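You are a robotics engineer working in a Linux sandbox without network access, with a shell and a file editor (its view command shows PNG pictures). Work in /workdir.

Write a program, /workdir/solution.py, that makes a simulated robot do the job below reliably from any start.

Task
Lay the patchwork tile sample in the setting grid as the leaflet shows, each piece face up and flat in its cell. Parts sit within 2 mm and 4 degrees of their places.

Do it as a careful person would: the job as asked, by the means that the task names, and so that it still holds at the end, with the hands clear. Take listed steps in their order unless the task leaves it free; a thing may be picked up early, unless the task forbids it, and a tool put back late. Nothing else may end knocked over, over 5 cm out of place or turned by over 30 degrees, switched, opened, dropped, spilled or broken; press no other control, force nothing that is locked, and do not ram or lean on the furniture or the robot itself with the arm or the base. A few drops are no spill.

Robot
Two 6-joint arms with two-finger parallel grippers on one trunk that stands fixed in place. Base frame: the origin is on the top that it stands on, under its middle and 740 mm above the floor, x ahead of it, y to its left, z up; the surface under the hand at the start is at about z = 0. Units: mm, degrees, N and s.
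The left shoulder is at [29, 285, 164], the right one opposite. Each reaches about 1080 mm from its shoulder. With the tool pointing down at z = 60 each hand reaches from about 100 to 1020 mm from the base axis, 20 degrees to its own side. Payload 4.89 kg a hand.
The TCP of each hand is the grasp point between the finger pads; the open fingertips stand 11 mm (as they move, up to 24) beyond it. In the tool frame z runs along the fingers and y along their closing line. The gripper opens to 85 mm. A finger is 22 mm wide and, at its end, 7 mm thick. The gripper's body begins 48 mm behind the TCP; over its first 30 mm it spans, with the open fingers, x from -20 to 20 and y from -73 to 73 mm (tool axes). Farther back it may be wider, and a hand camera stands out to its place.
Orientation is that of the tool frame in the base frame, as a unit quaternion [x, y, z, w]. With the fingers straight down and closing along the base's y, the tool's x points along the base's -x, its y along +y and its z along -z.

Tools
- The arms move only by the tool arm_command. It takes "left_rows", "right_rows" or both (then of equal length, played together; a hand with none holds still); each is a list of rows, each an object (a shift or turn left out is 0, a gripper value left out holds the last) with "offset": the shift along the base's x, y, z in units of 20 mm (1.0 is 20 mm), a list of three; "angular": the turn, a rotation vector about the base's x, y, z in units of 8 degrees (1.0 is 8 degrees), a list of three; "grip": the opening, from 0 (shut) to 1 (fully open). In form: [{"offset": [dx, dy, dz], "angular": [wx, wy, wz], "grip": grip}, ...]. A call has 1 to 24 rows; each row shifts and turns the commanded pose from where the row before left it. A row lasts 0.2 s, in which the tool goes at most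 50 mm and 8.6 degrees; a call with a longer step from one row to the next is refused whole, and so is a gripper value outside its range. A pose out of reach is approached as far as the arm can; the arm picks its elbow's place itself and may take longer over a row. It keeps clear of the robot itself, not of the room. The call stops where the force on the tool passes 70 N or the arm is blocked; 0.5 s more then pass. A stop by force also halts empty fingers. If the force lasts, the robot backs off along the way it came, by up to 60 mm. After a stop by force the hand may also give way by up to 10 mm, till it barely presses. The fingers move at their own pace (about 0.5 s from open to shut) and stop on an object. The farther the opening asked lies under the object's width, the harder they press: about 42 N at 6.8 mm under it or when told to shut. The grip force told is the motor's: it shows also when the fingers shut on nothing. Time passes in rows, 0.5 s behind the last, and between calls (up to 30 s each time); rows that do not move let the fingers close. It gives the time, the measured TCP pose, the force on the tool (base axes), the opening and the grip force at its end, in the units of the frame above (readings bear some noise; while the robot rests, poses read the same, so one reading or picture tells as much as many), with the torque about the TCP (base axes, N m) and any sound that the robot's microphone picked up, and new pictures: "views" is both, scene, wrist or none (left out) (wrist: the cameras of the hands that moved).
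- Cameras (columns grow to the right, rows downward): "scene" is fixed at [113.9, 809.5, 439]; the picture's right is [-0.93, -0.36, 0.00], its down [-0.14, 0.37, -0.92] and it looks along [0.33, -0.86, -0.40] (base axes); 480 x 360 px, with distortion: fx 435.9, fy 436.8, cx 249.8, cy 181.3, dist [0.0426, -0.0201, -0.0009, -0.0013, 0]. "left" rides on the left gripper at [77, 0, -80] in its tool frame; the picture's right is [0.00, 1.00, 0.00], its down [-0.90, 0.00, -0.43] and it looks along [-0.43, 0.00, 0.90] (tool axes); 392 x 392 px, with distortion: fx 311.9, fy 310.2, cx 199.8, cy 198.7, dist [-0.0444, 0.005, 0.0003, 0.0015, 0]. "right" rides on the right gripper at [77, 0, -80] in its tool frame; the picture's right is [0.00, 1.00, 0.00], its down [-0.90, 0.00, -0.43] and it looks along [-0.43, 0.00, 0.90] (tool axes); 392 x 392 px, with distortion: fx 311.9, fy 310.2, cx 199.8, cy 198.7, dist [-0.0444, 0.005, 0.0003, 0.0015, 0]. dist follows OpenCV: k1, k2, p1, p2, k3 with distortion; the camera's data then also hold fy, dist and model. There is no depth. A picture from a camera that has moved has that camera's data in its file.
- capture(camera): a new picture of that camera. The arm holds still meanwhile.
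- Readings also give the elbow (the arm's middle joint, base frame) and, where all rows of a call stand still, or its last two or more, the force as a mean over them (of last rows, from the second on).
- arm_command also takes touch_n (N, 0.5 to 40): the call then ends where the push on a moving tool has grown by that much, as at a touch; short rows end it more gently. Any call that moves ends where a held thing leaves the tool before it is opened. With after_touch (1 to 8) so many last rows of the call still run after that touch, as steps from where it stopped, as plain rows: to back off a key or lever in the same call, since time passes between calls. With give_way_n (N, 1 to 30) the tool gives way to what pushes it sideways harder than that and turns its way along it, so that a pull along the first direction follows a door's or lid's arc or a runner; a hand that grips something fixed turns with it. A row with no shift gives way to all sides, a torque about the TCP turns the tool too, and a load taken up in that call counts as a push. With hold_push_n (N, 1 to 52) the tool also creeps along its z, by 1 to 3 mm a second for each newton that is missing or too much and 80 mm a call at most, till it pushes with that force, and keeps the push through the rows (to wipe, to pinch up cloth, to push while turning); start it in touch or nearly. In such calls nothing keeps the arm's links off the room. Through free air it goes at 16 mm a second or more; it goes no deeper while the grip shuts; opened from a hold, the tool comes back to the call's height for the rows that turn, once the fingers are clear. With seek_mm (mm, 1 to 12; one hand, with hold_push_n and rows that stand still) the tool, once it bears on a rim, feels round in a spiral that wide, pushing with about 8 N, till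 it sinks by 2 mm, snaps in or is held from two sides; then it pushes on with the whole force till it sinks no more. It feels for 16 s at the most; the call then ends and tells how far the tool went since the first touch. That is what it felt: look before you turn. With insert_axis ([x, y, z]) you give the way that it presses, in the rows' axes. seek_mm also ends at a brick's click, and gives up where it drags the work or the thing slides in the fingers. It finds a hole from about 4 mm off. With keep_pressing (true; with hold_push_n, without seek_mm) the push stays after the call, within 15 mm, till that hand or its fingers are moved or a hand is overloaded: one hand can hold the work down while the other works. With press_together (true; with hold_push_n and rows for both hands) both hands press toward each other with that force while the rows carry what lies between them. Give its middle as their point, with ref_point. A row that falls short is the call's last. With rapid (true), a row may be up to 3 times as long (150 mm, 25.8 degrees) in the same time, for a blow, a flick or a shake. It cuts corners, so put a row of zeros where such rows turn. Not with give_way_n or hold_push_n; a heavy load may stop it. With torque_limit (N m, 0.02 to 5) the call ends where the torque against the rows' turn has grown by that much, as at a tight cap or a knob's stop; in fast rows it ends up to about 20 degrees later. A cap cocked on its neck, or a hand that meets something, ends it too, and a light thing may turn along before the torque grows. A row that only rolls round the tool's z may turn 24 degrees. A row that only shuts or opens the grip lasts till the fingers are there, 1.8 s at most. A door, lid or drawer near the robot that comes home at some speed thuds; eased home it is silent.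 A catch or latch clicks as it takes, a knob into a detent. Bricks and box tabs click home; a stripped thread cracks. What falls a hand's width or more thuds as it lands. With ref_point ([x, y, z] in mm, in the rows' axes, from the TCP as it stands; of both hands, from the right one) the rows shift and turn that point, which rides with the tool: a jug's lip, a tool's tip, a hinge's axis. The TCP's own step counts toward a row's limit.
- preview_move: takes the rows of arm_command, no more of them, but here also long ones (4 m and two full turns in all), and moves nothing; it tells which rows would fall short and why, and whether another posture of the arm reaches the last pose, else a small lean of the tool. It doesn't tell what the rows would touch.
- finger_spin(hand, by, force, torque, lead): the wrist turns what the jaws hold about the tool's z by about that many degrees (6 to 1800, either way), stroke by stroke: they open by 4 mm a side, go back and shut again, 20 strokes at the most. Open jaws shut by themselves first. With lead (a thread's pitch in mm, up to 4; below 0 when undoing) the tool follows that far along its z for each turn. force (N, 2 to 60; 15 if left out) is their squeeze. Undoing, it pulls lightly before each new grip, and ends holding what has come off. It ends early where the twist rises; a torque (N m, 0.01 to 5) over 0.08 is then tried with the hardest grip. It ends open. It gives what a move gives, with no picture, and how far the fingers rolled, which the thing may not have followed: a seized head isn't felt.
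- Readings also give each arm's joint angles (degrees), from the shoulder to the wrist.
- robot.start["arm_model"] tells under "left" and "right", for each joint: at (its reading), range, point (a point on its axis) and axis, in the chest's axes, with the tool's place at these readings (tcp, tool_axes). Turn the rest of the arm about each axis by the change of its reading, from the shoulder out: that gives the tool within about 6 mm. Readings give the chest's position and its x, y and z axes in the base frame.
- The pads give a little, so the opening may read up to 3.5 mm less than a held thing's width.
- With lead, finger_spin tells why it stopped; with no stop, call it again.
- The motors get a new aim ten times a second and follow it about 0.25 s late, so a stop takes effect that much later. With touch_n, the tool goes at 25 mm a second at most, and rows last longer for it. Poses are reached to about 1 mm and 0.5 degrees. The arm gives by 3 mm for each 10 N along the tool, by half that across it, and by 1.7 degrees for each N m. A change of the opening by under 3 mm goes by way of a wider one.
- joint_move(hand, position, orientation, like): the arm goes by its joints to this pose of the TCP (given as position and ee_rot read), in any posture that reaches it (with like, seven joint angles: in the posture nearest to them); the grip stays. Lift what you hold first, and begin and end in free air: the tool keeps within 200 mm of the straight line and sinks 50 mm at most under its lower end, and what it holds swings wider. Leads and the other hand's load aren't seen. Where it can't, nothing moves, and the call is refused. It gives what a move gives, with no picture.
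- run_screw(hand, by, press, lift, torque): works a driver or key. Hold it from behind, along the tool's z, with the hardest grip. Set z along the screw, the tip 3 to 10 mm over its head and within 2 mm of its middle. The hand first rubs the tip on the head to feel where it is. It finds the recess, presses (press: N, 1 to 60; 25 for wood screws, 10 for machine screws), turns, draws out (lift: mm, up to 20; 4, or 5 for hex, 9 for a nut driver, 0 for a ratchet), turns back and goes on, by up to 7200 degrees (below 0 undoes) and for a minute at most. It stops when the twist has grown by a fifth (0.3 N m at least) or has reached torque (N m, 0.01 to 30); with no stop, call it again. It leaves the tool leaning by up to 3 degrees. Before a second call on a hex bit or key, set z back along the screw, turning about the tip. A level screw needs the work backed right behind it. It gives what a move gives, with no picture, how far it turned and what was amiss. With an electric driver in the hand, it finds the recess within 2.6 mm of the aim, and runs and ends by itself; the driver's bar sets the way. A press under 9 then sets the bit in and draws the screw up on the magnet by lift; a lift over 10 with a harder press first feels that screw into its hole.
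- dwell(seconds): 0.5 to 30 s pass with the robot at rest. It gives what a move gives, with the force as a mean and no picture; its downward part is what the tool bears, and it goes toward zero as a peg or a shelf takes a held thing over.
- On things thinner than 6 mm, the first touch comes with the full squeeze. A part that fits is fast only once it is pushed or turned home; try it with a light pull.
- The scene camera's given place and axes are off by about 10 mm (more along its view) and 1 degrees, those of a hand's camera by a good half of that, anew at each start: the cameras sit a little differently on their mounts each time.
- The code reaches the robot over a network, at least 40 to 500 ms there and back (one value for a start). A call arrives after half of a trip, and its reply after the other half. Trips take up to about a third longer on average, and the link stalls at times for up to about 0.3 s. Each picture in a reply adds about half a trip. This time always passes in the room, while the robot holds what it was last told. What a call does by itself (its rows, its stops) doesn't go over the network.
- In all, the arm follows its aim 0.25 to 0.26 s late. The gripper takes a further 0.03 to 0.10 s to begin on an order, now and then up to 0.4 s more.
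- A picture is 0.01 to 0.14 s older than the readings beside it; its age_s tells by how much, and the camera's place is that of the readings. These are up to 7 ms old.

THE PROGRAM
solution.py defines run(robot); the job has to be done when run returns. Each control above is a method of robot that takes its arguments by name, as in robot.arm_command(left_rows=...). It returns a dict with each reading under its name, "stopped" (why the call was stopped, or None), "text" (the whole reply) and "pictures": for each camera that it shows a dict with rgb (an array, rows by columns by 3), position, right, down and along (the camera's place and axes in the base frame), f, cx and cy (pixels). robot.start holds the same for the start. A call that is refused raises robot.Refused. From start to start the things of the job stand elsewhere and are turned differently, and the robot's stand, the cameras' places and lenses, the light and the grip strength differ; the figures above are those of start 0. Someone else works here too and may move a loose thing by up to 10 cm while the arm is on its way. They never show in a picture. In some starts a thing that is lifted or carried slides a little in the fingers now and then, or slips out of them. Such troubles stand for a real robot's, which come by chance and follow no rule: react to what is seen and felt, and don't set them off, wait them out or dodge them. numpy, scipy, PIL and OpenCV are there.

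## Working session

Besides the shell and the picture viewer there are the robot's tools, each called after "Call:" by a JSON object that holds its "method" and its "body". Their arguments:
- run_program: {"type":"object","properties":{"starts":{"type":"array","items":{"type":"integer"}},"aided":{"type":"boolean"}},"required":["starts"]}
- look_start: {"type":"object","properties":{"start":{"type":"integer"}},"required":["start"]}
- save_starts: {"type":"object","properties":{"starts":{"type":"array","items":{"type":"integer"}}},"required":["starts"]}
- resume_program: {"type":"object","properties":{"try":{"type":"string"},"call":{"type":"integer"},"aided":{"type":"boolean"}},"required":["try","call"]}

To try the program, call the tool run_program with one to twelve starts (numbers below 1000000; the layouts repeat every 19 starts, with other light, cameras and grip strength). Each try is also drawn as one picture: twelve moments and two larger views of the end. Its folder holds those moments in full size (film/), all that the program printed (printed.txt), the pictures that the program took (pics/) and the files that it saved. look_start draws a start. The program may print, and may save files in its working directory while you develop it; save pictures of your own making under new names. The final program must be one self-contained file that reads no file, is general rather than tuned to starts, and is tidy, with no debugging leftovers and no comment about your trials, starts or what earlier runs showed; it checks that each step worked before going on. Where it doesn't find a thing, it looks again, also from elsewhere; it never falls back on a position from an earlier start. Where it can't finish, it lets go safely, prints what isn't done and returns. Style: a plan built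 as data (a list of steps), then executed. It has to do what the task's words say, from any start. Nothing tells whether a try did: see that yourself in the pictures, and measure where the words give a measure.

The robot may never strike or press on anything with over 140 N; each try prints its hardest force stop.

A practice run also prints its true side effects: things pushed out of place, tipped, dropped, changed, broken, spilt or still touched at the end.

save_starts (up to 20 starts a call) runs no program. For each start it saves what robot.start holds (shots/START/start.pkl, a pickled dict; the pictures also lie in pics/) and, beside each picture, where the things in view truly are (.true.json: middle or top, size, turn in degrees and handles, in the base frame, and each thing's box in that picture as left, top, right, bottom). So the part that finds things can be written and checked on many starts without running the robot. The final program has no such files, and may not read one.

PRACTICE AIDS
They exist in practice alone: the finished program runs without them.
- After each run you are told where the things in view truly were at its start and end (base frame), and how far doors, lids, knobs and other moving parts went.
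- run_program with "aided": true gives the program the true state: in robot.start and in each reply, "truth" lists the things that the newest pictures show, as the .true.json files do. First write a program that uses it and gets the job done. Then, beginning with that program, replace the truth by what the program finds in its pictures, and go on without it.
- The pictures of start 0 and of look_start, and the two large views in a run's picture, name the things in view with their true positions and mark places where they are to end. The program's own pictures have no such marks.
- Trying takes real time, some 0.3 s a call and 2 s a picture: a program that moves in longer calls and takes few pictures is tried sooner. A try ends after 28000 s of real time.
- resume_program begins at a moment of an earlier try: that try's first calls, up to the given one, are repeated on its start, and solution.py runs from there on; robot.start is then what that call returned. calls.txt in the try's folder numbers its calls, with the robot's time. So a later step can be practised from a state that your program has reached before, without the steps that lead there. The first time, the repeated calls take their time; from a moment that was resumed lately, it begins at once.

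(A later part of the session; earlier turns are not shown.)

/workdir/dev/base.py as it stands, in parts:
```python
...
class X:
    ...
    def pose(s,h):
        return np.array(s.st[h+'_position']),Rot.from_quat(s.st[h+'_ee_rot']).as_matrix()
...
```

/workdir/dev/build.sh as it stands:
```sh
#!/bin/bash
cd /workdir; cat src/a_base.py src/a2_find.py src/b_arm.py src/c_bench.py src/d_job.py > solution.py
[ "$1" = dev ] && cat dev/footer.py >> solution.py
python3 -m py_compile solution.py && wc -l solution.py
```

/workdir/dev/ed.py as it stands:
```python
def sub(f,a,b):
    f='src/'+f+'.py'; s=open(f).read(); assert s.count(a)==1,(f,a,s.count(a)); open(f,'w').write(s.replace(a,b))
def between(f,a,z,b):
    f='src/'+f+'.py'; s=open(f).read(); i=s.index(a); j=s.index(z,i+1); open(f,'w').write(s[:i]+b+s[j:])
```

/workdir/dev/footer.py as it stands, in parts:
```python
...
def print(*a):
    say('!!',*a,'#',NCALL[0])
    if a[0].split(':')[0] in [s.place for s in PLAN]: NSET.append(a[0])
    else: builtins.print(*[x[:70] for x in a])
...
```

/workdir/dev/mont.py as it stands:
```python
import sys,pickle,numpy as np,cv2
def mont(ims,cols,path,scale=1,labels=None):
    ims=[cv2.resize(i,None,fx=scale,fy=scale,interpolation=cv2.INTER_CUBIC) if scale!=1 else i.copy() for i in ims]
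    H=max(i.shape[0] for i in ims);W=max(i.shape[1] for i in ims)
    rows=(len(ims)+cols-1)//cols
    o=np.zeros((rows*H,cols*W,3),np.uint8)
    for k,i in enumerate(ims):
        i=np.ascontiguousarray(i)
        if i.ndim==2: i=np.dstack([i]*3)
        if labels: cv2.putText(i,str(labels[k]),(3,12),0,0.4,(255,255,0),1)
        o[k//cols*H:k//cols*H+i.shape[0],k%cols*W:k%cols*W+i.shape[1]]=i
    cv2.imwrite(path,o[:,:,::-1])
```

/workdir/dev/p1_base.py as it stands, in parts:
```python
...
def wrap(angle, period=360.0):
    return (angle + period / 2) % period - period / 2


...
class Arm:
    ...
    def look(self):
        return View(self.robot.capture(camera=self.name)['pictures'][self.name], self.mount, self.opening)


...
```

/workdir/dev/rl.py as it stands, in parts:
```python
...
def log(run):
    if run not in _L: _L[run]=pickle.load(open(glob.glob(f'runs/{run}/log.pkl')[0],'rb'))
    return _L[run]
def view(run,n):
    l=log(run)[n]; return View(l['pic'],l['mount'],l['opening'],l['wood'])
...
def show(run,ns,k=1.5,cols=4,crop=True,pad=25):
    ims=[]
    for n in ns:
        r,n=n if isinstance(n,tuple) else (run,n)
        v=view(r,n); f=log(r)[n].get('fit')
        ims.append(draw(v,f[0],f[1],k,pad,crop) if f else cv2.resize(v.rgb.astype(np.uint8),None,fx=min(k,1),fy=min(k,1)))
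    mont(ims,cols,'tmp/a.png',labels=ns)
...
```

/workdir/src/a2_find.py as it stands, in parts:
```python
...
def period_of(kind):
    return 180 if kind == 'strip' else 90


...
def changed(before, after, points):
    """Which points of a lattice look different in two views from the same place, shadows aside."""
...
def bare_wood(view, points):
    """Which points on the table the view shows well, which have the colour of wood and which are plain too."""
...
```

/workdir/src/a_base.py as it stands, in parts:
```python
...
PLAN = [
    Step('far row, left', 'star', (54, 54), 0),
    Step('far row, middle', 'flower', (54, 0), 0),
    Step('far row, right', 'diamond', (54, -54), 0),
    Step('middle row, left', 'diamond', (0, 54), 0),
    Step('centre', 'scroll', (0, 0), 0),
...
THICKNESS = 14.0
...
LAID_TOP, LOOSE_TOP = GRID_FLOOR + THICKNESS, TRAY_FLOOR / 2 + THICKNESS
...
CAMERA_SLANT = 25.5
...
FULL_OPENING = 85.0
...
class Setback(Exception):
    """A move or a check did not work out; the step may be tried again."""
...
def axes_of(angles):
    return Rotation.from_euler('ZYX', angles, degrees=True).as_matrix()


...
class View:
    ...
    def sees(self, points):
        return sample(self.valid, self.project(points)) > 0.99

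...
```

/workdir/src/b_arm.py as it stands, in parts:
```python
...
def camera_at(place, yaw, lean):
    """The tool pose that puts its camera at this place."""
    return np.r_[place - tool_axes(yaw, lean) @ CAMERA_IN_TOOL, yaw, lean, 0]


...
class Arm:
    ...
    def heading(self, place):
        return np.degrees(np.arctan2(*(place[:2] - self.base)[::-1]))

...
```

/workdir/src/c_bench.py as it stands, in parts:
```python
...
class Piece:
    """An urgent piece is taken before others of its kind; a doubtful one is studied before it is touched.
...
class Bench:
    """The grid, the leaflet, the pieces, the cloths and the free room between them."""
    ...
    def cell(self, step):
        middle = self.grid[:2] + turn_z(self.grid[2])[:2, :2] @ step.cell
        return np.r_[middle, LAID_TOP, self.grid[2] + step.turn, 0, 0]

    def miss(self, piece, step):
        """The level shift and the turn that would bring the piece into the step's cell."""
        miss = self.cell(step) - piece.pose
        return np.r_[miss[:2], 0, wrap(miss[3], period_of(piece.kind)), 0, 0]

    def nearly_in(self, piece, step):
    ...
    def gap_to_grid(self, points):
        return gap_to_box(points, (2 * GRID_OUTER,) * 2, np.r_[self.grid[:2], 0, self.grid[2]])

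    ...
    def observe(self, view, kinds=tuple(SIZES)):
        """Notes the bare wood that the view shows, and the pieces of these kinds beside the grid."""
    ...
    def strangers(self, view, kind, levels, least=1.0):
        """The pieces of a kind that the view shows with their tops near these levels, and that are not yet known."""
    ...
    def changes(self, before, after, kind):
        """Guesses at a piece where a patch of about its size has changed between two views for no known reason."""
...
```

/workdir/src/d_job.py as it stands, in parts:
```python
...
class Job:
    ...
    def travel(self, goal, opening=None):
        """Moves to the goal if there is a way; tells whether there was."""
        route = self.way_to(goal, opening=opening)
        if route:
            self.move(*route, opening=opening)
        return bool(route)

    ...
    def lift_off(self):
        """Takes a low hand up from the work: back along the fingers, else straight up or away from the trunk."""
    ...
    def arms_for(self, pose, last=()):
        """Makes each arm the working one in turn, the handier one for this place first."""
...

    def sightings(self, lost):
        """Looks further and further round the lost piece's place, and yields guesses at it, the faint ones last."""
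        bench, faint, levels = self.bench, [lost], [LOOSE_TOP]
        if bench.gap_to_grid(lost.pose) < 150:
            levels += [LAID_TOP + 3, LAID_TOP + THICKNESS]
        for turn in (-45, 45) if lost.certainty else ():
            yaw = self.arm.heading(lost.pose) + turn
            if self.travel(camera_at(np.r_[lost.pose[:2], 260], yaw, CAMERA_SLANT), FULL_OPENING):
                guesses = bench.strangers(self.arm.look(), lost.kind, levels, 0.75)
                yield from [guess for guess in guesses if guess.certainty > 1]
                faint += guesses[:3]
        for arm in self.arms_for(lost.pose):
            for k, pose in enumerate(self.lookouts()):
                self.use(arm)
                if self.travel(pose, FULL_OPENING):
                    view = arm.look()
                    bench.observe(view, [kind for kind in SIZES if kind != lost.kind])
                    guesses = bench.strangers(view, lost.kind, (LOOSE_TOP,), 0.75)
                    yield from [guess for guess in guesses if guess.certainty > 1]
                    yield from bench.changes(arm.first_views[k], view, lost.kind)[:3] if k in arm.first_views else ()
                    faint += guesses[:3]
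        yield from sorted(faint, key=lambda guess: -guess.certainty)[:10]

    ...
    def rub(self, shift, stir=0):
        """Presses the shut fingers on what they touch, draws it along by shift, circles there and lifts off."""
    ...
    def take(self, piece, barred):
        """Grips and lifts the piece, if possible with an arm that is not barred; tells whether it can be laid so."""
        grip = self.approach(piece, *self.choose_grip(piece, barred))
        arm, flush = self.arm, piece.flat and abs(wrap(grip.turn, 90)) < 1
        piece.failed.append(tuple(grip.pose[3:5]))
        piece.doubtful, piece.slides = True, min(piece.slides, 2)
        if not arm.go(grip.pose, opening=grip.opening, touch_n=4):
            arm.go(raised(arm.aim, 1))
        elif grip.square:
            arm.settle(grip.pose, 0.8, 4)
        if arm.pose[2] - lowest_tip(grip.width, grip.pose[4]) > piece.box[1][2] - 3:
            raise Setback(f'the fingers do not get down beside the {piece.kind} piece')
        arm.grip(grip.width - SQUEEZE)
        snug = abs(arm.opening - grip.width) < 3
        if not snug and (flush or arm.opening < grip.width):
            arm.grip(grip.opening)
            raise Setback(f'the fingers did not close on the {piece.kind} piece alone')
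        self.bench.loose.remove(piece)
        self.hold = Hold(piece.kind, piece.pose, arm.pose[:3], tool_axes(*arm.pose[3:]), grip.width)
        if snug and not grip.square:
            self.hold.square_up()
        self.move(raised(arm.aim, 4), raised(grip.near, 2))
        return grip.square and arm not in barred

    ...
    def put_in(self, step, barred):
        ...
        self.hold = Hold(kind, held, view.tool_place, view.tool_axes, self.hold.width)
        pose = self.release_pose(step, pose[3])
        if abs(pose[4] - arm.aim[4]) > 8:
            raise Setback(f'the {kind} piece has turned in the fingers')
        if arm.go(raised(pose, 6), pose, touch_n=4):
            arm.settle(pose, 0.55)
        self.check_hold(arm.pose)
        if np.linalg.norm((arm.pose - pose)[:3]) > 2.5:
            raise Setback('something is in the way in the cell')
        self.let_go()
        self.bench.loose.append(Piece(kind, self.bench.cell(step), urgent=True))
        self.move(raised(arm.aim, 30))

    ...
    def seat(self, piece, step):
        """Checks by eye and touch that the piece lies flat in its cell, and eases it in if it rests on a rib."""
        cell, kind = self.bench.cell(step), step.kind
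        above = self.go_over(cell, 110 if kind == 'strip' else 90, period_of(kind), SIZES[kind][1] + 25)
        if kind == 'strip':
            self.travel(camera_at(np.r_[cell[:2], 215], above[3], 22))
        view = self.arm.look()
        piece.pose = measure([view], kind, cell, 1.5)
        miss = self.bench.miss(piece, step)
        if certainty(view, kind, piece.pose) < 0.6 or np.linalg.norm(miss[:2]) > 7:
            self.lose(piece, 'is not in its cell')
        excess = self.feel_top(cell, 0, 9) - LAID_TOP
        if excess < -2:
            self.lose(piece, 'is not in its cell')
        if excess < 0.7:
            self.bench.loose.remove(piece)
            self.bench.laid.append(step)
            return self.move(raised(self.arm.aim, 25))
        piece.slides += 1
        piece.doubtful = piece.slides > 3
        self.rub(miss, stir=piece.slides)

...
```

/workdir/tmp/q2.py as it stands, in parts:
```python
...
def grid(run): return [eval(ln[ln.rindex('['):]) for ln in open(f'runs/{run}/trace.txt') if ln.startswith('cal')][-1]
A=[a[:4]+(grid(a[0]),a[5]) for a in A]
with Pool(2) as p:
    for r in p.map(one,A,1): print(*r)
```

```bash
cd /workdir && export OMP_NUM_THREADS=1 OPENBLAS_NUM_THREADS=1 && python3 - <<'P'
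import sys; sys.path.insert(0,'dev')
from ed import *
sub('c_bench','''        """The level shift and the turn that would bring the piece into the step's cell."""
        miss = self.cell(step) - piece.pose
        return np.r_[miss[:2], 0, wrap(miss[3], period_of(piece.kind)), 0, 0]
''','''        """The level shift and the turn that would bring the piece's underside into the step's cell."""
        miss, normal = self.cell(step) - piece.pose, axes_of(piece.pose[3:])[:, 2]
        return np.r_[miss[:2] + THICKNESS * normal[:2], 0, wrap(miss[3], period_of(piece.kind)), 0, 0]
''')
sub('d_job','self.rub(miss, stir=piece.slides)','self.rub(miss, stir=min(6, 1.5 * piece.slides))')
between('d_job','''        bench, faint, levels = self.bench, [lost], [LOOSE_TOP]''','''        for arm in self.arms_for(lost.pose):''','''        bench, faint, levels = self.bench, [lost], [LOOSE_TOP]
        cameras = [(*lost.pose[:2], 260, self.arm.heading(lost.pose) + turn) for turn in (-45, 45)]
        if bench.gap_to_grid(lost.pose) < 150:
            levels += [LAID_TOP + 3, LAID_TOP + THICKNESS]
            cameras.insert(1, (bench.grid[0] - 20, bench.grid[1], 290, 0))
        for *place, yaw in cameras if lost.certainty else ():
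            if self.travel(camera_at(np.array(place), yaw, CAMERA_SLANT), FULL_OPENING):
                guesses = bench.strangers(self.arm.look(), lost.kind, levels, 0.75)
                yield from [guess for guess in guesses if guess.certainty > 1]
                faint += guesses[:3]
''')
sub('d_job','''            raise Setback(f'the fingers do not get down beside the {piece.kind} piece')
''','''            self.look_round(piece)
            raise Setback(f'the fingers do not get down beside the {piece.kind} piece')
''')
sub('d_job','''    def sightings(self, lost):''','''    def look_round(self, piece):
        """Lifts the hand and notes what has come to lie round the piece."""
        self.lift_off()
        if self.travel(camera_at(np.r_[piece.pose[:2], 300], self.arm.aim[3], CAMERA_SLANT), FULL_OPENING):
            self.bench.observe(self.arm.look())

    def sightings(self, lost):''')
sub('d_job','''            raise Setback('something is in the way in the cell')
''','''            self.lost = Piece(kind, self.bench.cell(step))
            raise Setback('something is in the way in the cell')
''')
P
grep -n "self.lost" src/d_job.py; python3 - <<'P'
import sys; sys.path.insert(0,'/workdir/dev')
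import os; os.chdir('/workdir')
from rl import *
import time
b=Bench(); b.grid=np.array([350,-55,0.]); b.leaflet=np.array([525,-45,-1.]); b.laid=PLAN[:10]
t=time.time(); print([(p.pose.round(),round(float(p.certainty),2)) for p in b.strangers(view('028_start3',117),'strip',[LOOSE_TOP,35,46],0.75)],time.time()-t)
b.loose=[Piece('strip',np.array([388,140,20,176,0,0.]),1.5)]
t=time.time(); b.observe(view('028_start3',268)); print([(p.kind,p.pose.round(),round(float(p.certainty),2)) for p in b.loose],time.time()-t)
P
```

```text
49:        self.arm, self.hold, self.lost = self.arms[0], None, None
100:            self.lost = Piece(self.hold.kind, np.r_[place, LOOSE_TOP, arm.pose[3], 0, 0], urgent=True)
102:            raise Setback(f'the {self.lost.kind} piece slipped from the fingers')
284:        self.lost = Piece(piece.kind, piece.pose, urgent=piece.urgent, tries=piece.tries)
520:            self.lost = Piece(kind, self.bench.cell(step))
571:        if self.lost:
572:            needed = sum(other.kind == self.lost.kind for other in PLAN if other not in bench.laid)
573:            if self.lost.urgent or sum(piece.kind == self.lost.kind for piece in bench.loose) < needed:
574:                self.search(self.lost)
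575:            self.lost = None
[(array([371., -56.,  46.,   1.,   0.,   0.]), 1.42), (array([351.,  34.,  36.,   1.,   0.,   0.]), 1.31), (array([259., -51.,  33.,  90.,   0.,   0.]), 1.2), (array([261., -52.,  39.,  89.,   0.,   0.]), 1.14)] 5.141513109207153
[('strip', array([389., 141.,  19., 176.,   0.,   0.]), 1.73), ('strip', array([339., 173.,  19., 173.,   0.,   0.]), 1.74)] 1.4992618560791016
```

```bash
cd /workdir && sed -i 's/^MAXDROP,PWILD,PDROP=.*/MAXDROP,PWILD,PDROP=6,.25,dict(tile=.08,strip=.45,corner=.6)/' dev/stress.py && dev/build.sh dev && cat dev/stress.py >> solution.py && rm -rf runs/027_*/pics runs/027_*/log.pkl; df -h /workdir | tail -1
```

```text
1856 solution.py
/dev/vda        252G  3.3G   78G   4% /
```

Call:
{"method": "run_program", "body": {"starts": [3,2,8,11,12,18], "aided": true}}

```text
start 3: the program ran to its end; ended at 2400 s after 1399 calls; force stops 0; side effects: none; picture: runs/029_start3/film.png
truly, at the start (base frame, mm): flower tile middle [348.0, 139.0, 13.0], turned -105.0 degrees; diamond tile middle [268.0, 317.0, 13.0], turned -88.0 degrees; diamond tile middle [352.0, 230.0, 13.0], turned -118.0 degrees; scroll tile middle [280.0, 242.0, 13.0], turned 92.0 degrees; wheel tile middle [268.0, 153.0, 13.0], turned -88.0 degrees; flower tile middle [174.0, 87.0, 7.0], turned -49.0 degrees; wheel tile middle [589.0, 237.0, 7.0], turned -122.0 degrees; star tile middle [374.0, 339.0, 15.0], turned -97.0 degrees; border strip middle [378.0, -249.0, 13.0], turned -87.0 degrees; corner piece middle [251.0, -387.0, 13.0], turned 116.0 degrees; border strip middle [381.0, -306.0, 13.0], turned -87.0 degrees; corner piece middle [266.0, -244.0, 13.0], turned -133.0 degrees; border strip middle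 [384.0, -363.0, 13.0], turned -87.0 degrees; border strip middle [387.0, -420.0, 13.0], turned -87.0 degrees; corner piece middle [250.0, -444.0, 13.0], turned -30.0 degrees; tile leaflet middle [625.0, -45.0, 133.0], turned -91.0 degrees
truly, at the end (base frame, mm): 
All pieces are laid.
7 setbacks

start 2: the program ran to its end; ended at 2080 s after 1273 calls; force stops 0; side effects: none; picture: runs/029_start2/film.png
truly, at the start (base frame, mm): star tile middle [350.0, 335.0, 13.0], turned -92.0 degrees; flower tile middle [386.0, 255.0, 13.0], turned -17.0 degrees; diamond tile middle [155.0, 255.0, 7.0], turned 122.0 degrees; scroll tile middle [578.0, 433.0, 7.0], turned 158.0 degrees; wheel tile middle [167.0, 109.0, 7.0], turned 106.0 degrees; flower tile middle [269.0, 407.0, 13.0], turned -77.0 degrees; wheel tile middle [432.0, 335.0, 13.0], turned -90.0 degrees; star tile middle [362.0, 434.0, 13.0], turned 103.0 degrees; border strip middle [382.0, -149.0, 13.0], turned -90.0 degrees; corner piece middle [169.0, -50.0, 7.0], turned 174.0 degrees; border strip middle [369.0, -377.0, 7.0], turned -93.0 degrees; corner piece middle [166.0, -225.0, 7.0], turned -69.0 degrees; border strip middle [382.0, -263.0, 13.0], turned -90.0 degrees; corner piece middle [133.0, -277.0, 7.0], turned -53.0 degrees; border strip middle [382.0, -320.0, 13.0], turned -90.0 degrees; corner piece middle [302.0, -201.0, 13.0], turned -94.0 degrees
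truly, at the end (base frame, mm): 
All pieces are laid.
7 setbacks

start 8: the program ran to its end; ended at 2087 s after 1213 calls; force stops 0; side effects: none; picture: runs/029_start8/film.png
truly, at the start (base frame, mm): star tile middle [346.0, 207.0, 13.0], turned -89.0 degrees; flower tile middle [575.0, 216.0, 7.0], turned -2.0 degrees; diamond tile middle [433.0, 240.0, 13.0], turned -58.0 degrees; diamond tile middle [437.0, 155.0, 13.0], turned -101.0 degrees; scroll tile middle [372.0, 329.0, 13.0], turned -67.0 degrees; wheel tile middle [145.0, 169.0, 7.0], turned 143.0 degrees; flower tile middle [256.0, 292.0, 13.0], turned -2.0 degrees; wheel tile middle [261.0, 142.0, 13.0], turned -165.0 degrees; star tile middle [149.0, 256.0, 7.0], turned -60.0 degrees; border strip middle [382.0, -249.0, 13.0], turned -90.0 degrees; corner piece middle [170.0, -214.0, 7.0], turned -100.0 degrees; border strip middle [382.0, -306.0, 13.0], turned -90.0 degrees; corner piece middle [268.0, -290.0, 13.0], turned -47.0 degrees; border strip middle [382.0, -363.0, 13.0], turned -90.0 degrees; corner piece middle [184.0, -81.0, 7.0], turned 163.0 degrees; border strip middle [382.0, -420.0, 13.0], turned -90.0 degrees
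truly, at the end (base frame, mm): star tile middle [405.0, -1.0, 25.0], turned -90.0 degrees; flower tile middle [405.0, -54.0, 25.0], turned 0.0 degrees; diamond tile middle [350.0, -1.0, 25.0], turned -90.0 degrees; diamond tile middle [404.0, -109.0, 25.0], turned -90.0 degrees; scroll tile middle [350.0, -54.0, 25.0], turned -90.0 degrees; wheel tile middle [297.0, -55.0, 25.0], turned 90.0 degrees; flower tile middle [296.0, -1.0, 25.0], turned 0.0 degrees; wheel tile middle [350.0, -108.0, 25.0], turned -180.0 degrees; star tile middle [296.0, -109.0, 25.0], turned -90.0 degrees; border strip middle [445.0, -55.0, 25.0], turned 0.0 degrees; corner piece middle [445.0, -150.0, 25.0], turned -90.0 degrees; border strip middle [350.0, 40.0, 25.0], turned -90.0 degrees; corner piece middle [255.0, 40.0, 25.0], turned 91.0 degrees; border strip middle [350.0, -150.0, 25.0], turned -90.0 degrees; corner piece middle [445.0, 40.0, 25.0], turned 90.0 degrees; border strip middle [255.0, -55.0, 25.0], turned 0.0 degrees
All pieces are laid.
VERDICT 1 bad ['near right corner'] worst [1.3 0.  1. ]
8 setbacks

start 11: the program ran to its end; ended at 1537 s after 758 calls; force stops 0; side effects: none; picture: runs/029_start11/film.png
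truly, at the start (base frame, mm): star tile middle [364.0, 538.0, 13.0], turned -91.0 degrees; flower tile middle [165.0, 370.0, 7.0], turned -10.0 degrees; diamond tile middle [268.0, 517.0, 13.0], turned -88.0 degrees; diamond tile middle [445.0, 494.0, 13.0], turned 101.0 degrees; scroll tile middle [605.0, 394.0, 7.0], turned -97.0 degrees; wheel tile middle [166.0, 513.0, 7.0], turned 48.0 degrees; flower tile middle [178.0, 230.0, 7.0], turned 73.0 degrees; wheel tile middle [533.0, 421.0, 7.0], turned 2.0 degrees; star tile middle [280.0, 365.0, 13.0], turned -89.0 degrees; border strip middle [386.0, -53.0, 13.0], turned -87.0 degrees; corner piece middle [197.0, 99.0, 7.0], turned 83.0 degrees; border strip middle [389.0, -109.0, 13.0], turned -87.0 degrees; corner piece middle [182.0, -223.0, 7.0], turned -70.0 degrees; border strip middle [392.0, -166.0, 13.0], turned -87.0 degrees; corner piece middle [260.0, -109.0, 13.0], turned -27.0 degrees; border strip middle [395.0, -223.0, 13.0], turned -87.0 degrees
truly, at the end (base frame, mm): star tile middle [364.0, 538.0, 13.0], turned -91.0 degrees; diamond tile middle [241.0, 362.0, 15.0], turned 79.0 degrees; diamond tile middle [404.0, 91.0, 25.0], turned 91.0 degrees; flower tile middle [404.0, 145.0, 25.0], turned 90.0 degrees; wheel tile middle [533.0, 421.0, 7.0], turned 2.0 degrees; star tile middle [404.0, 199.0, 25.0], turned -90.0 degrees; border strip middle [386.0, -53.0, 13.0], turned -87.0 degrees; corner piece middle [197.0, 99.0, 7.0], turned 83.0 degrees; border strip middle [389.0, -109.0, 13.0], turned -87.0 degrees; border strip middle [392.0, -166.0, 13.0], turned -87.0 degrees; border strip middle [395.0, -223.0, 13.0], turned -87.0 degrees; fingertip towel middle [454.0, 679.0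, 19.0]; tile board middle [350.0, 435.0, 5.0], turned -90.0 degrees; blue pyjama top middle [321.0, -400.0, 27.0]
Stopped: no diamond piece is in sight.
Not done: diamond, middle row, left; scroll, centre; wheel, middle row
VERDICT 14 bad ['middle row, left', 'centre'] worst [0.1 0.  1. ]
1 setbacks

start 12: the program ran to its end; ended at 1488 s after 945 calls; force stops 0; side effects: none; picture: runs/029_start12/film.png
truly, at the start (base frame, mm): star tile middle [350.0, 335.0, 13.0], turned -92.0 degrees; flower tile middle [397.0, 258.0, 13.0], turned -107.0 degrees; diamond tile middle [171.0, 107.0, 7.0], turned -5.0 degrees; scroll tile middle [432.0, 417.0, 13.0], turned -90.0 degrees; wheel tile middle [166.0, 187.0, 7.0], turned 154.0 degrees; flower tile middle [273.0, 395.0, 13.0], turned -9.0 degrees; wheel tile middle [432.0, 335.0, 13.0], turned -90.0 degrees; star tile middle [350.0, 417.0, 13.0], turned -88.0 degrees; border strip middle [144.0, -67.0, 7.0], turned -163.0 degrees; corner piece middle [158.0, -324.0, 7.0], turned -15.0 degrees; border strip middle [382.0, -206.0, 13.0], turned -90.0 degrees; corner piece middle [274.0, -274.0, 13.0], turned -115.0 degrees; border strip middle [382.0, -263.0, 13.0], turned -90.0 degrees; corner piece middle [199.0, -284.0, 7.0], turned -179.0 degrees; border strip middle [382.0, -320.0, 13.0], turned -90.0 degrees; corner piece middle [125.0, -261.0, 7.0], turned 167.0 degrees
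truly, at the end (base frame, mm): star tile middle [404.0, 99.0, 25.0], turned -90.0 degrees; flower tile middle [404.0, 45.0, 25.0], turned -90.0 degrees; diamond tile middle [350.0, 99.0, 25.0], turned 180.0 degrees; diamond tile middle [404.0, -9.0, 25.0], turned 0.0 degrees; scroll tile middle [350.0, 45.0, 25.0], turned -90.0 degrees; wheel tile middle [350.0, -9.0, 25.0], turned -180.0 degrees; flower tile middle [296.0, 99.0, 25.0], turned 0.0 degrees; wheel tile middle [296.0, 45.0, 25.0], turned -90.0 degrees; star tile middle [296.0, -9.0, 25.0], turned 180.0 degrees; border strip middle [445.0, 45.0, 25.0], turned -180.0 degrees; corner piece middle [255.0, -50.0, 25.0], turned -90.0 degrees; border strip middle [350.0, 140.0, 25.0], turned -90.0 degrees; corner piece middle [445.0, 140.0, 25.0], turned -179.0 degrees; border strip middle [350.0, -50.0, 25.0], turned -90.0 degrees; corner piece middle [255.0, 140.0, 25.0], turned -90.0 degrees; border strip middle [255.0, 45.0, 25.0], turned 0.0 degrees
All pieces are laid.
VERDICT 1 bad ['far right corner'] worst [0.5 0.  1. ]
7 setbacks

start 18: the program ran to its end; ended at 2499 s after 1185 calls; force stops 0; side effects: none; picture: runs/029_start18/film.png
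truly, at the start (base frame, mm): star tile middle [262.0, 316.0, 13.0], turned 168.0 degrees; flower tile middle [141.0, 274.0, 7.0], turned 166.0 degrees; diamond tile middle [116.0, 116.0, 7.0], turned 154.0 degrees; diamond tile middle [421.0, 146.0, 13.0], turned 36.0 degrees; scroll tile middle [608.0, 209.0, 7.0], turned -169.0 degrees; wheel tile middle [344.0, 133.0, 13.0], turned -92.0 degrees; flower tile middle [268.0, 235.0, 13.0], turned -92.0 degrees; wheel tile middle [432.0, 235.0, 13.0], turned -90.0 degrees; star tile middle [533.0, 333.0, 7.0], turned -83.0 degrees; border strip middle [382.0, -250.0, 13.0], turned -90.0 degrees; corner piece middle [175.0, -298.0, 7.0], turned 159.0 degrees; border strip middle [382.0, -307.0, 13.0], turned -90.0 degrees; corner piece middle [236.0, -230.0, 13.0], turned -9.0 degrees; border strip middle [382.0, -363.0, 13.0], turned -90.0 degrees; corner piece middle [276.0, -441.0, 13.0], turned -98.0 degrees; border strip middle [382.0, -420.0, 13.0], turned -90.0 degrees
truly, at the end (base frame, mm): star tile middle [404.0, -1.0, 25.0], turned 180.0 degrees; flower tile middle [296.0, -1.0, 25.0], turned 180.0 degrees; diamond tile middle [350.0, -1.0, 25.0], turned 180.0 degrees; diamond tile middle [404.0, -109.0, 25.0], turned 0.0 degrees; scroll tile middle [350.0, -54.0, 25.0], turned -90.0 degrees; wheel tile middle [350.0, -109.0, 25.0], turned -180.0 degrees; flower tile middle [404.0, -55.0, 25.0], turned -90.0 degrees; wheel tile middle [296.0, -55.0, 25.0], turned -180.0 degrees; star tile middle [296.0, -109.0, 25.0], turned -180.0 degrees; border strip middle [445.0, -55.0, 25.0], turned 0.0 degrees; border strip middle [350.0, 40.0, 25.0], turned -90.0 degrees; corner piece middle [236.0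, -232.0, 13.0], turned -8.0 degrees; border strip middle [351.0, -150.0, 25.0], turned -90.0 degrees; corner piece middle [276.0, -443.0, 13.0], turned -97.0 degrees; border strip middle [206.0, -116.0, 7.0], turned -1.0 degrees; blue pyjama top middle [324.0, -600.0, 29.0]
Stopped: near border: too many setbacks.
Not done: strip, near border; corner, far left corner; corner, far rig
VERDICT 10 bad ['far row, middle', 'far row, right'] worst [1.6 0.  0. ]
16 setbacks
```

```bash
cd /workdir; dev/build.sh >/dev/null; f(){ sed -E 's/ +/ /g; s/\[ /[/g; s/ \]/]/g' | grep -v -E " top |\[\]$" | cut -c1-150; }; echo == 11; awk '/LAID far row, right/{f=1} f' runs/029_start11/trace.txt | f | head -50; for s in 3 2; do echo == $s; tail -8 runs/029_start$s/trace.txt | f; done; for s in 8 12; do grep VERD runs/029_start$s/trace.txt; done
```

```text
== 11
LAID far row, right t 334 # 155
 grip diamond left [266.4 518.3 30.4 91.9 10. 0.] turn 90 shift 0 open 63 sq True room 25 cost 1.7 legs 2 # 156
 confirm pic 42 [267.7 516.3 21.4 2.1 0. 0.] 1.77 err [-0.3 -0.7 1.4 0.1]
 confirm pic 43 [267.9 516.5 21. 2. 0. 0.] 1.76 err [-0.1 -0.5 1. 0.]
 took [267.8 516.8 20. 2. 0. 0.] 1.76 w 50.1 err [-0.2 -0.2 0. -0.]
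DROPPED diamond wild [285.1 456.2]
!! middle row, left: the diamond piece slipped from the fingers # 170
 grid pic 44 [0.12, 0.15, -0.03] 0.94
 changes pic 48 [(287, 96, 32, -168, 0.3), (361, 192, 32, -146, 0.2)]
 study diamond False [287.3 96.2 32. -168.2 0. 0.] 0.3 pic 51 err [-116.7 5.2 0. 10.8]
 study diamond False [361.9 192.8 32. -146.6 0. 0.] 0.21 pic 54 err [-42.1 101.8 0. 32.4]
 study diamond False [268.1 522.5 17. 73.2 0. 0.] 1.0 pic 79 err [27.1 160.5 -5. -5.8] TILT 177
 changes pic 93 [(242, -364, 14, 82, 0.4), (366, -320, 14, 144, 0.4)]
 study diamond False [242.5 -364.8 14. 82.5 0. 0.] 0.38 pic 96 err [-161.5 -455.8 -18. -8.5]
 study diamond False [366.9 -320.6 14. 144.1 0. 0.] 0.36 pic 99 err [-37.1 -411.6 -18. -36.9]
 changes pic 100 [(308, -347, 14, -157, 0.6), (248, -343, 14, 61, 0.4), (353, -323, 14, 59, 0.2)]
 study diamond False [308.4 -347.8 14. -157.6 0. 0.] 0.55 pic 103 err [-95.6 -438.8 -18. 21.4]
 study diamond False [248.7 -343.9 14. 61.2 0. 0.] 0.39 pic 106 err [-155.3 -434.9 -18. -29.8]
 study diamond False [353.4 -323.6 14. 59.5 0. 0.] 0.2 pic 109 err [-50.6 -414.6 -18. -31.5]
 changes pic 111 [(369, -360, 14, 112, 1.0)]
 study diamond False [369.5 -360.2 14. 112.8 0. 0.] 0.98 pic 114 err [-34.5 -451.2 -18. 21.8]
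 study diamond False [350. 499.1 32. -0. 0. 0.] 0.0 pic 124 err [109. 137.1 10. 11.] TILT 177
 changes pic 126 [(310, -339, 14, -155, 0.9), (242, -365, 14, 84, 0.4), (367, -320, 14, 143, 0.4)]
 study diamond False [310.8 -339.5 14. -155.9 0. 0.] 0.85 pic 129 err [-93.2 -430.5 -18. 23.1]
 study diamond False [242.4 -365.7 14. 84.1 0. 0.] 0.39 pic 132 err [-161.6 -456.7 -18. -6.9]
 study diamond False [367.1 -320.4 14. 143.7 0. 0.] 0.35 pic 135 err [-36.9 -411.4 -18. -37.3]
 changes pic 136 [(308, -359, 14, 45, 0.8), (251, -340, 14, 57, 0.5), (363, -324, 14, -170, 0.5), (389, -383, 14, 119, 0.3)]
 study diamond False [309. -359.1 14. 45.8 0. 0.] 0.81 pic 139 err [-95. -450.1 -18. 44.8]
 study diamond False [251.6 -340.9 14. 57.5 0. 0.] 0.51 pic 142 err [-152.4 -431.9 -18. -33.5]
 changes pic 144 [(367, -356, 14, 112, 1.0)]
 study diamond False [367.2 -356.4 14. 112.4 0. 0.] 0.99 pic 147 err [-36.8 -447.4 -18. 21.4]
 study diamond False [350. -100.9 32. -0. 0. 0.] 0.0 pic 169 err [-54. -191.9 0. -1.]
 changes pic 183 [(310, -338, 14, -166, 0.8), (244, -357, 14, 75, 0.5), (367, -321, 14, 141, 0.4), (258, -405, 14, 45, 0.3)]
 study diamond False [310. -338.1 14. -167. 0. 0.] 0.84 pic 186 err [-94. -429.1 -18. 12.]
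 study diamond False [244.3 -357.3 14. 75.3 0. 0.] 0.49 pic 189 err [-159.7 -448.3 -18. -15.7]
 study diamond False [367.5 -321.2 14. 141.9 0. 0.] 0.37 pic 192 err [-36.5 -412.2 -18. -39.1]
 changes pic 193 [(308, -359, 13, 45, 0.8), (250, -341, 13, 59, 0.5), (353, -323, 13, -136, 0.2), (389, -386, 13, 122, 0.2), (253, -416, 13, -152, 0.2
 study diamond False [308.9 -359.1 14. 45.8 0. 0.] 0.81 pic 196 err [-95.1 -450.1 -18. 44.8]
 study diamond False [250.3 -341.6 14. 59.7 0. 0.] 0.48 pic 199 err [-153.7 -432.6 -18. -31.3]
 study diamond False [353.3 -323.3 14. -136.6 0. 0.] 0.23 pic 202 err [-50.7 -414.3 -18. 42.4]
 changes pic 204 [(367, -355, 14, 112, 0.9)]
 study diamond False [367. -355.7 14. 112.8 0. 0.] 0.93 pic 207 err [-37. -446.7 -18. 21.8]
 study diamond False [350. 499.1 32. -0. 0. 0.] 0.0 pic 217 err [109. 137.1 10. 11.] TILT 177
!! Stopped: no diamond piece is in sight. # 748
!! Not done: diamond, middle row, left; scroll, centre; wheel, middle row, right; flower, near row, left; wheel, near row, middle; star, near row, rig
VERDICT [('middle row, left', array([120.9, 0. , 1.])), ('centre', array([99., 99., 99.])), ('middle row, right', array([377.3, 18. , 2.])), ('near ro
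== 3
 took [369.4 -251.2 20. 60.5 0. 0.] 1.64 w 23.9 err [0.4 -0.2 0. 0.5]
 put_in pic 242 [253.2 -150.6 54.9 0.3 -0.9 -0.] 1.74 inhand [1.3 0.2 11.4] err [-0.6 0.4 -0.1 0.3]
 seat pic 243 [253.7 -149.4 33.9 0.2 0. 0.] 2.21 err [-1.3 -0.4 1.9 0.2]
LAID near right corner t 3284 # 1382
 grid pic 244 [0.19, 0.01, 0.07] 0.72
!! All pieces are laid. # 1399
== 2
 took [250.7 -152.8 20.2 127.8 0. 0.] 1.81 w 24.1 err [-1.3 0.2 0.2 -0.2]
 put_in pic 222 [255.2 -50.2 55.4 0.5 -1.2 -0.] 1.91 inhand [-0.1 0.3 11.8] err [0.3 0.8 0.4 0.5]
 seat pic 223 [253.1 -50. 33.7 0.6 0. 0.] 2.33 
LAID near right corner t 2786 # 1256
 grid pic 224 [-0.03, 0.45, 0.06] 0.67
!! All pieces are laid. # 1273
VERDICT [('near right corner', array([189.8,   0. ,   0. ]))] [1.3 0.  1. ]
VERDICT [('far right corner', array([189.5,   0. ,   1. ]))] [0.5 0.  1. ]
```

```bash
cd /workdir && f(){ sed -E 's/ +/ /g; s/\[ /[/g; s/ \]/]/g' | grep -v -E " top |\[\]$" | sed -E '/grid pic/!s/(-?[0-9]+)\.[0-9]*/\1/g' | cut -c1-125; }; awk '/LAID right border/{f=1} f' runs/029_start18/trace.txt | f | head -110
```

```text
LAID right border t 932 # 415
 grip strip right [381 -421 30 0 0 0] turn 0 shift 0 open 37 sq True room 65 cost 0 legs 2 # 416
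 confirm pic 79 [381 -420 19 0 0 0] 1 err [-0 -0 -0 0]
 confirm pic 80 [381 -420 19 0 0 0] 1 err [-0 -0 -0 0]
 took [381 -420 20 0 0 0] 1 w 24 err [-0 -0 0 0]
DROPPED strip [304 -188]
!! near border: the strip piece slipped from the fingers # 431
 grid pic 81 [0.07, -0.2, -0.06] 0.73
 strangers pic 82 [(314, -199, 32, 47, -3, 7, 1), (315, -198, 32, 47, 0, 0, 1), (259, -84, 33, 89, 0, 0, 1)]
 study strip True [312 -201 36 48 -10 9] 1 pic 85 err [0 -0 0 -2] TILT 14
 touch strip 2
 study strip True [312 -201 36 48 -10 8] 1 pic 88 err [0 -0 0 -2] TILT 14
 grip strip right [312 -201 48 48 0 0] turn 0 shift 0 open 39 sq False room 196 cost 12 legs 1 # 463
 took [312 -201 36 48 -10 8] 1 w 25 err [0 -0 0 -2] TILT 14
 set down [189 -116 17 90 0 0] tool [90 9 -0] doubt False
 grid pic 89 [1.21, 0.57, 0.39] 0.72
 grip strip right [189 -116 28 90 0 0] turn 0 shift 0 open 37 sq True room 10 cost 0 legs 1 # 478
 confirm pic 90 [189 -118 13 89 0 0] 1 err [0 -1 -0 -0]
 confirm pic 91 [189 -117 13 89 0 0] 1 err [0 -0 -0 -0]
 took [189 -118 14 89 0 0] 1 w 24 err [0 -1 0 -0]
DROPPED strip [211 -92]
!! near border: the strip piece slipped from the fingers # 491
 grid pic 92 [2.03, -0.18, 0.06] 0.68
 strangers pic 93 [(211, -91, 14, 89, 0, 0, 1), (251, -76, 46, 89, 0, 0, 1)]
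 study strip True [210 -91 14 90 -0 -6] 1 pic 96 err [-0 -0 1 0]
 touch strip -1
 study strip True [210 -91 14 90 -0 -4] 1 pic 99 err [-1 -0 0 0]
 touch strip -0
 stir [211 -90 37 -89 -0 -0] [211 -160 38 -89 0 -0]
 drag strip [0 -70 0 0 0 0]
 grid pic 100 [1.68, 0.2, 0.49] 0.69
 study strip True [212 -130 14 90 -0 -0] 1 pic 103 err [-0 0 0 0]
 touch strip -0
 stir [212 -131 37 -89 0 -0] [212 -200 37 -89 0 -0]
 drag strip [0 -70 0 0 0 0]
 grid pic 104 [1.62, 0.07, 0.36] 0.68
 study strip True [212 -131 14 90 -0 -0] 1 pic 107 err [-0 -0 0 -0]
 touch strip -1
 stir [212 -131 37 89 0 -0] [211 -200 37 89 -0 0]
 drag strip [-0 -70 0 0 0 0]
 grid pic 108 [1.77, 0.33, 0.36] 0.68
 study strip True [205 -135 39 95 -18 -6] 1 pic 111 err [-6 -2 25 5]
 grip strip right [205 -135 51 95 0 0] turn 0 shift 0 open 39 sq False room 168 cost 12 legs 1 # 589
!! near border: the fingers did not close on the strip piece alone # 593
 grid pic 112 [1.6, 0.68, 0.49] 0.69
 study strip True [211 -131 14 90 0 -3] 1 pic 115 err [-0 -0 0 0]
 touch strip -0
 stir [212 -131 37 -89 0 -0] [212 -200 38 -89 0 -0]
 drag strip [0 -70 0 0 0 0]
 grid pic 116 [1.82, 0.43, 0.36] 0.68
 study strip True [205 -136 38 95 -18 -0] 1 pic 119 err [-7 -2 25 5]
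 grip strip right [205 -136 50 95 0 0] turn 0 shift 0 open 37 sq False room 169 cost 11 legs 1 # 630
!! near border: the fingers did not close on the strip piece alone # 634
 grid pic 120 [1.69, 0.12, 0.46] 0.69
 study strip True [212 -131 14 90 -0 -5] 1 pic 123 err [-0 -0 0 0]
 touch strip -0
 stir [211 -131 37 -89 0 0] [212 -202 38 -89 0 -0]
 drag strip [0 -70 0 0 0 0]
 grid pic 124 [1.7, -0.07, 0.45] 0.7
 study strip True [212 -131 14 90 -0 -5] 1 pic 127 err [0 -0 1 0]
 touch strip -0
 stir [212 -132 37 -89 0 0] [212 -201 37 -89 0 0]
 drag strip [0 -70 0 0 0 0]
 grid pic 128 [1.97, 0.18, 0.46] 0.69
 study strip True [204 -135 40 97 -19 9] 1 pic 131 err [-10 -2 27 7]
 grip strip right [204 -135 52 97 0 0] turn 0 shift 0 open 39 sq False room 167 cost 13 legs 1 # 693
!! near border: the fingers did not close on the strip piece alone # 697
 grid pic 132 [2.0, 0.82, 0.59] 0.69
 study strip True [211 -131 14 90 -0 -4] 1 pic 135 err [-0 -0 0 0]
 touch strip -0
 stir [211 -132 37 -89 -0 0] [211 -201 37 -89 0 0]
 drag strip [0 -70 0 0 0 0]
 grid pic 136 [2.07, -0.17, 0.27] 0.68
!! near border: the strip piece may be elsewhere # 724
 grid pic 137 [1.95, 0.36, 0.41] 0.68
 strangers pic 138 [(211, -131, 15, 90, 0, 0, 1)]
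 touch strip -1
 touch strip -0
 stir [212 -131 38 -89 0 -0] [211 -200 37 -89 0 0]
 drag strip [0 -70 0 0 0 0]
 grid pic 139 [1.71, -0.02, 0.4] 0.69
 study strip True [202 -136 40 98 -19 -7] 1 pic 142 err [-8 -2 26 8]
 grip strip right [202 -136 52 98 0 0] turn 0 shift 0 open 39 sq False room 167 cost 12 legs 1 # 759
!! near border: the fingers did not close on the strip piece alone # 763
 grid pic 143 [1.83, 0.62, 0.43] 0.69
 study strip True [211 -131 14 90 0 1] 1 pic 146 err [-0 0 0 0]
 touch strip -0
 stir [212 -131 37 -88 -0 -0] [213 -201 37 -89 0 -0]
 drag strip [1 -70 0 0 0 0]
 grid pic 147 [1.99, 0.23, 0.36] 0.68
 study strip True [211 -132 14 90 -0 -4] 1 pic 150 err [-0 0 0 0]
 touch strip -0
 stir [211 -131 37 -88 -0 0] [212 -200 37 -88 0 0]
 drag strip [1 -70 0 0 0 0]
 grid pic 151 [1.59, 0.12, 0.51] 0.68
 study strip True [206 -134 33 94 -14 0] 1 pic 154 err [-5 -0 19 4]
 grip strip right [206 -134 45 94 0 0] turn 0 shift 0 open 37 sq False room 38 cost 11 legs 1 # 822
!! near border: the fingers did not close on the strip piece alone # 826
 grid pic 155 [2.03, -0.06, 0.33] 0.68
 study strip True [211 -131 14 90 0 -3] 1 pic 158 err [-0 0 0 0]
 touch strip -0
 stir [210 -131 37 -89 -0 0] [212 -200 37 -89 0 0]
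 drag strip [1 -70 0 0 0 0]
 grid pic 159 [1.71, 0.03, 0.45] 0.69
 study strip True [210 -132 14 91 -0 3] 1 pic 162 err [-1 -0 0 1]
 touch strip -0
 stir [210 -131 37 -88 -0 -0] [212 -201 37 -88 0 -0]
 drag strip [2 -70 0 0 0 0]
 grid pic 163 [1.83, 0.43, 0.36] 0.68
 study strip True [203 -136 39 97 -18 -7] 1 pic 166 err [-7 -2 26 7]
```

```bash
cd /workdir && export OMP_NUM_THREADS=1 OPENBLAS_NUM_THREADS=1 && python3 - <<'P'
import sys; sys.path.insert(0,'dev')
from rl import *
L=log('029_start11')
ns=[n for n in range(0,80) if 'pic' in L[n] and view('029_start11',n).sees(np.array([241,362,20.]))]
print([(n,L[n]['tag'][-1]) for n in ns])
L=log('029_start18')
for n in (81,89,92,100): print(n,L[n]['cam'],L[n]['pose'].round(1),np.round(L[n]['pic']['position'],1),L[n]['pic'].get('age_s'))
first=[n for n,l in enumerate(L) if l['tag'][-1]=='calibrate' and l['cam']=='right'][0]; print(first,L[first]['pose'].round(1))
pre=[n for n in ns if n<30][:2]; post=[n for n in ns if n>44][:3]
show('029_start11',pre+post+[('029_start18',first),('029_start18',81),('029_start18',89)],k=1,cols=4,crop=False)
P
```

```text
[(2, 'locate_grid'), (11, 'survey'), (12, 'survey'), (13, 'survey'), (14, 'survey'), (22, 'calibrate'), (30, 'approach'), (31, 'approach'), (47, 'sightings'), (48, 'sightings'), (55, 'sightings'), (56, 'sightings'), (59, 'sightings'), (77, 'study')]
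81 right [365.  -54.9 185.3   0.3  25.3  -0.3] [329.3 -54.6 290.7] 0.051
89 right [365.2 -54.8 183.    0.3  25.7  -0. ] [330.4 -54.8 288.3] 0.033
92 right [365.  -54.4 184.3   0.3  25.7  -0.2] [330.2 -54.5 289.7] 0.053
100 right [364.7 -55.1 183.5  -0.2  25.5  -0.1] [329.9 -54.9 288.9] 0.029
14 [364.6 -54.8 184.3   0.2  25.5   0.1]
```

View /workdir/tmp/a.png

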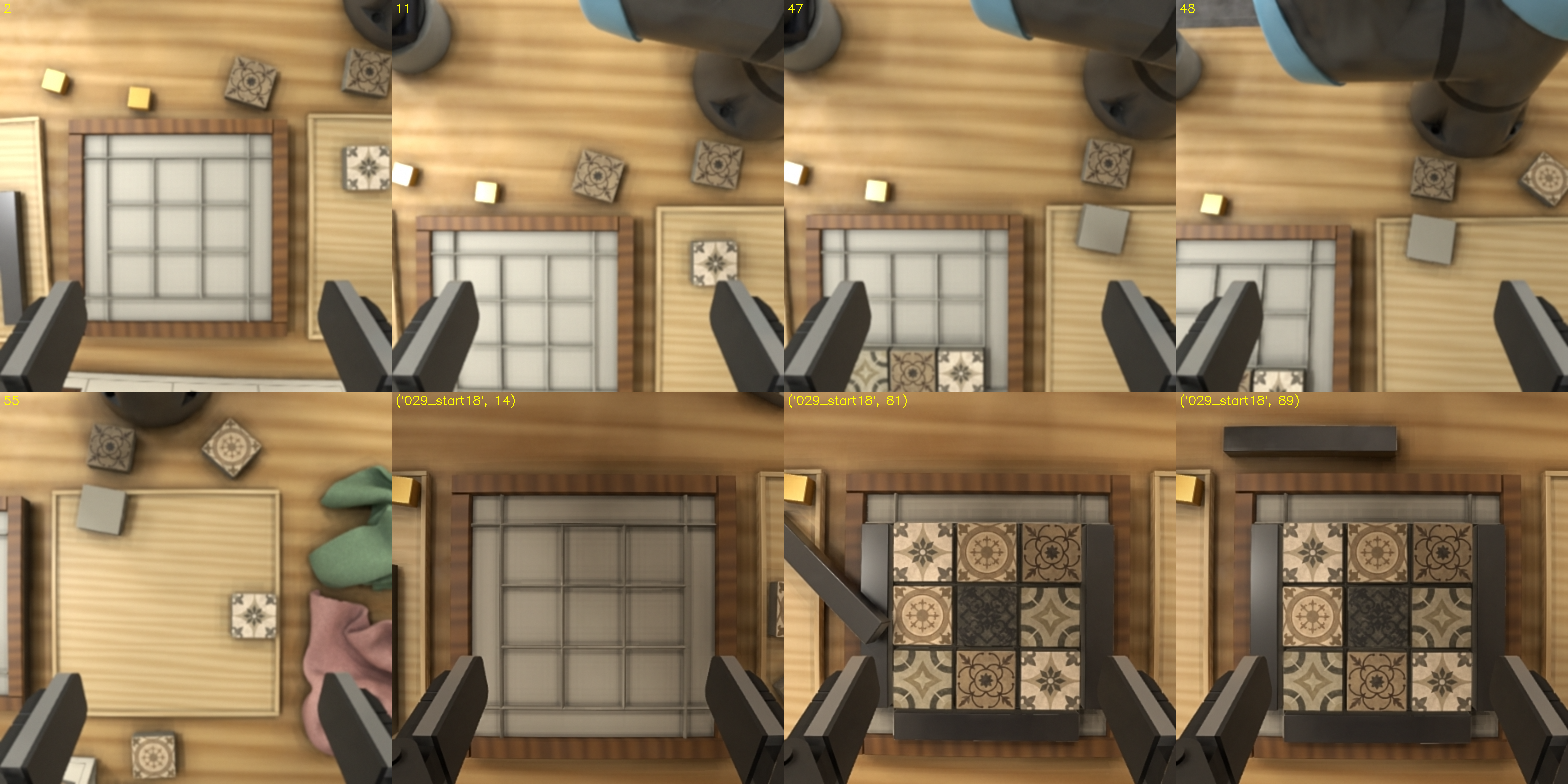

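```bash
cd /workdir && export OMP_NUM_THREADS=1 OPENBLAS_NUM_THREADS=1 && grep -E "^leaflet|^cal" runs/029_start11/trace.txt | cut -c1-900; python3 - <<'P'
import sys; sys.path.insert(0,'dev')
from rl import *
L=log('029_start18')
for n in (81,89,100,163): print(n,[(t['centre'][:2]) for t in L[n]['truth'] if 'tile' in t['name'] and 'centre' in t and t['centre'][2]==25][:9])
R='029_start11'
b=Bench(); b.grid=np.array([350,145,0.]); b.leaflet=np.array([525,180,0.])
ims=[]
for m,n in ((11,47),(12,48),(13,55)):
    bf,af=view(R,m),view(R,n); bf.wood=af.wood
    shown,wooden,bare=bare_wood(af,b.floor); ch=changed(bf,af,b.floor)
    print([(p.pose.round(),round(p.certainty,2)) for p in b.changes(bf,af,'diamond')])
    ims.append(cv2.resize(np.uint8(np.dstack([ch,shown&~bare,shown])[30:190,240:440]*255),None,fx=2,fy=2,interpolation=0))
mont(ims,3,'tmp/a.png')
P
```

```text
cal left [ 4.1 -1.   5.6 -0.2 -0.3  0.1] [ 0.6  1.1 -0.6] [349.81, 144.98, -0.0]
cal right [ 0.4  1.8 -6.1  0.7  0.   0.4] [ 0.4 -0.2 -0. ] [349.82, 144.8, 0.03]
leaflet [532.1 138.4  -1.4] 17 [('corner', 174, 0, 17, 73, 2.0), ('wheel', 165, 512, 16, 48, 1.7), ('flower', 164, 370, 15, 80, 1.7), ('star', 278, 364, 20, 0, 1.7), ('diamond', 266, 517, 19, 1, 1.8), ('star', 362, 537, 20, 0, 1.8), ('wheel', 531, 420, 15, 2, 1.7), ('diamond', 443, 493, 20, 10, 1.8), ('scroll', 604, 393, 13, 83, 1.5), ('flower', 177, 229, 16, 73, 1.7), ('corner', 182, -224, 17, 19, 1.5), ('strip', 394, -223, 18, 3, 1.8), ('corner', 257, -109, 17, 62, 1.4), ('corner', 197, 96, 17, 82, 1.5), ('strip', 385, -52, 17, 3, 1.7), ('strip', 391, -167, 18, 3, 1.9), ('strip', 388, -109, 17, 3, 1.9)]
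81 [[404.0, -1.0], [295.0, -1.0], [350.0, -1.0], [404.0, -109.0], [350.0, -55.0], [350.0, -109.0], [404.0, -55.0], [296.0, -55.0], [296.0, -109.0]]
89 [[404.0, -1.0], [295.0, -1.0], [350.0, -1.0], [404.0, -109.0], [350.0, -55.0], [350.0, -109.0], [404.0, -55.0], [296.0, -55.0], [296.0, -109.0]]
100 [[404.0, -1.0], [295.0, -1.0], [350.0, -1.0], [404.0, -109.0], [350.0, -55.0], [350.0, -109.0], [404.0, -55.0], [296.0, -55.0], [296.0, -109.0]]
163 [[404.0, -1.0], [295.0, -1.0], [350.0, -1.0], [404.0, -109.0], [350.0, -55.0], [350.0, -109.0], [404.0, -55.0], [296.0, -55.0], [296.0, -109.0]]
[(array([397., 168.,  32.,  89.,   0.,   0.]), 0.44)]
[(array([374., 201.,  32.,  74.,   0.,   0.]), 0.66), (array([ 287.,   96.,   32., -168.,    0.,    0.]), 0.3)]
[]
```

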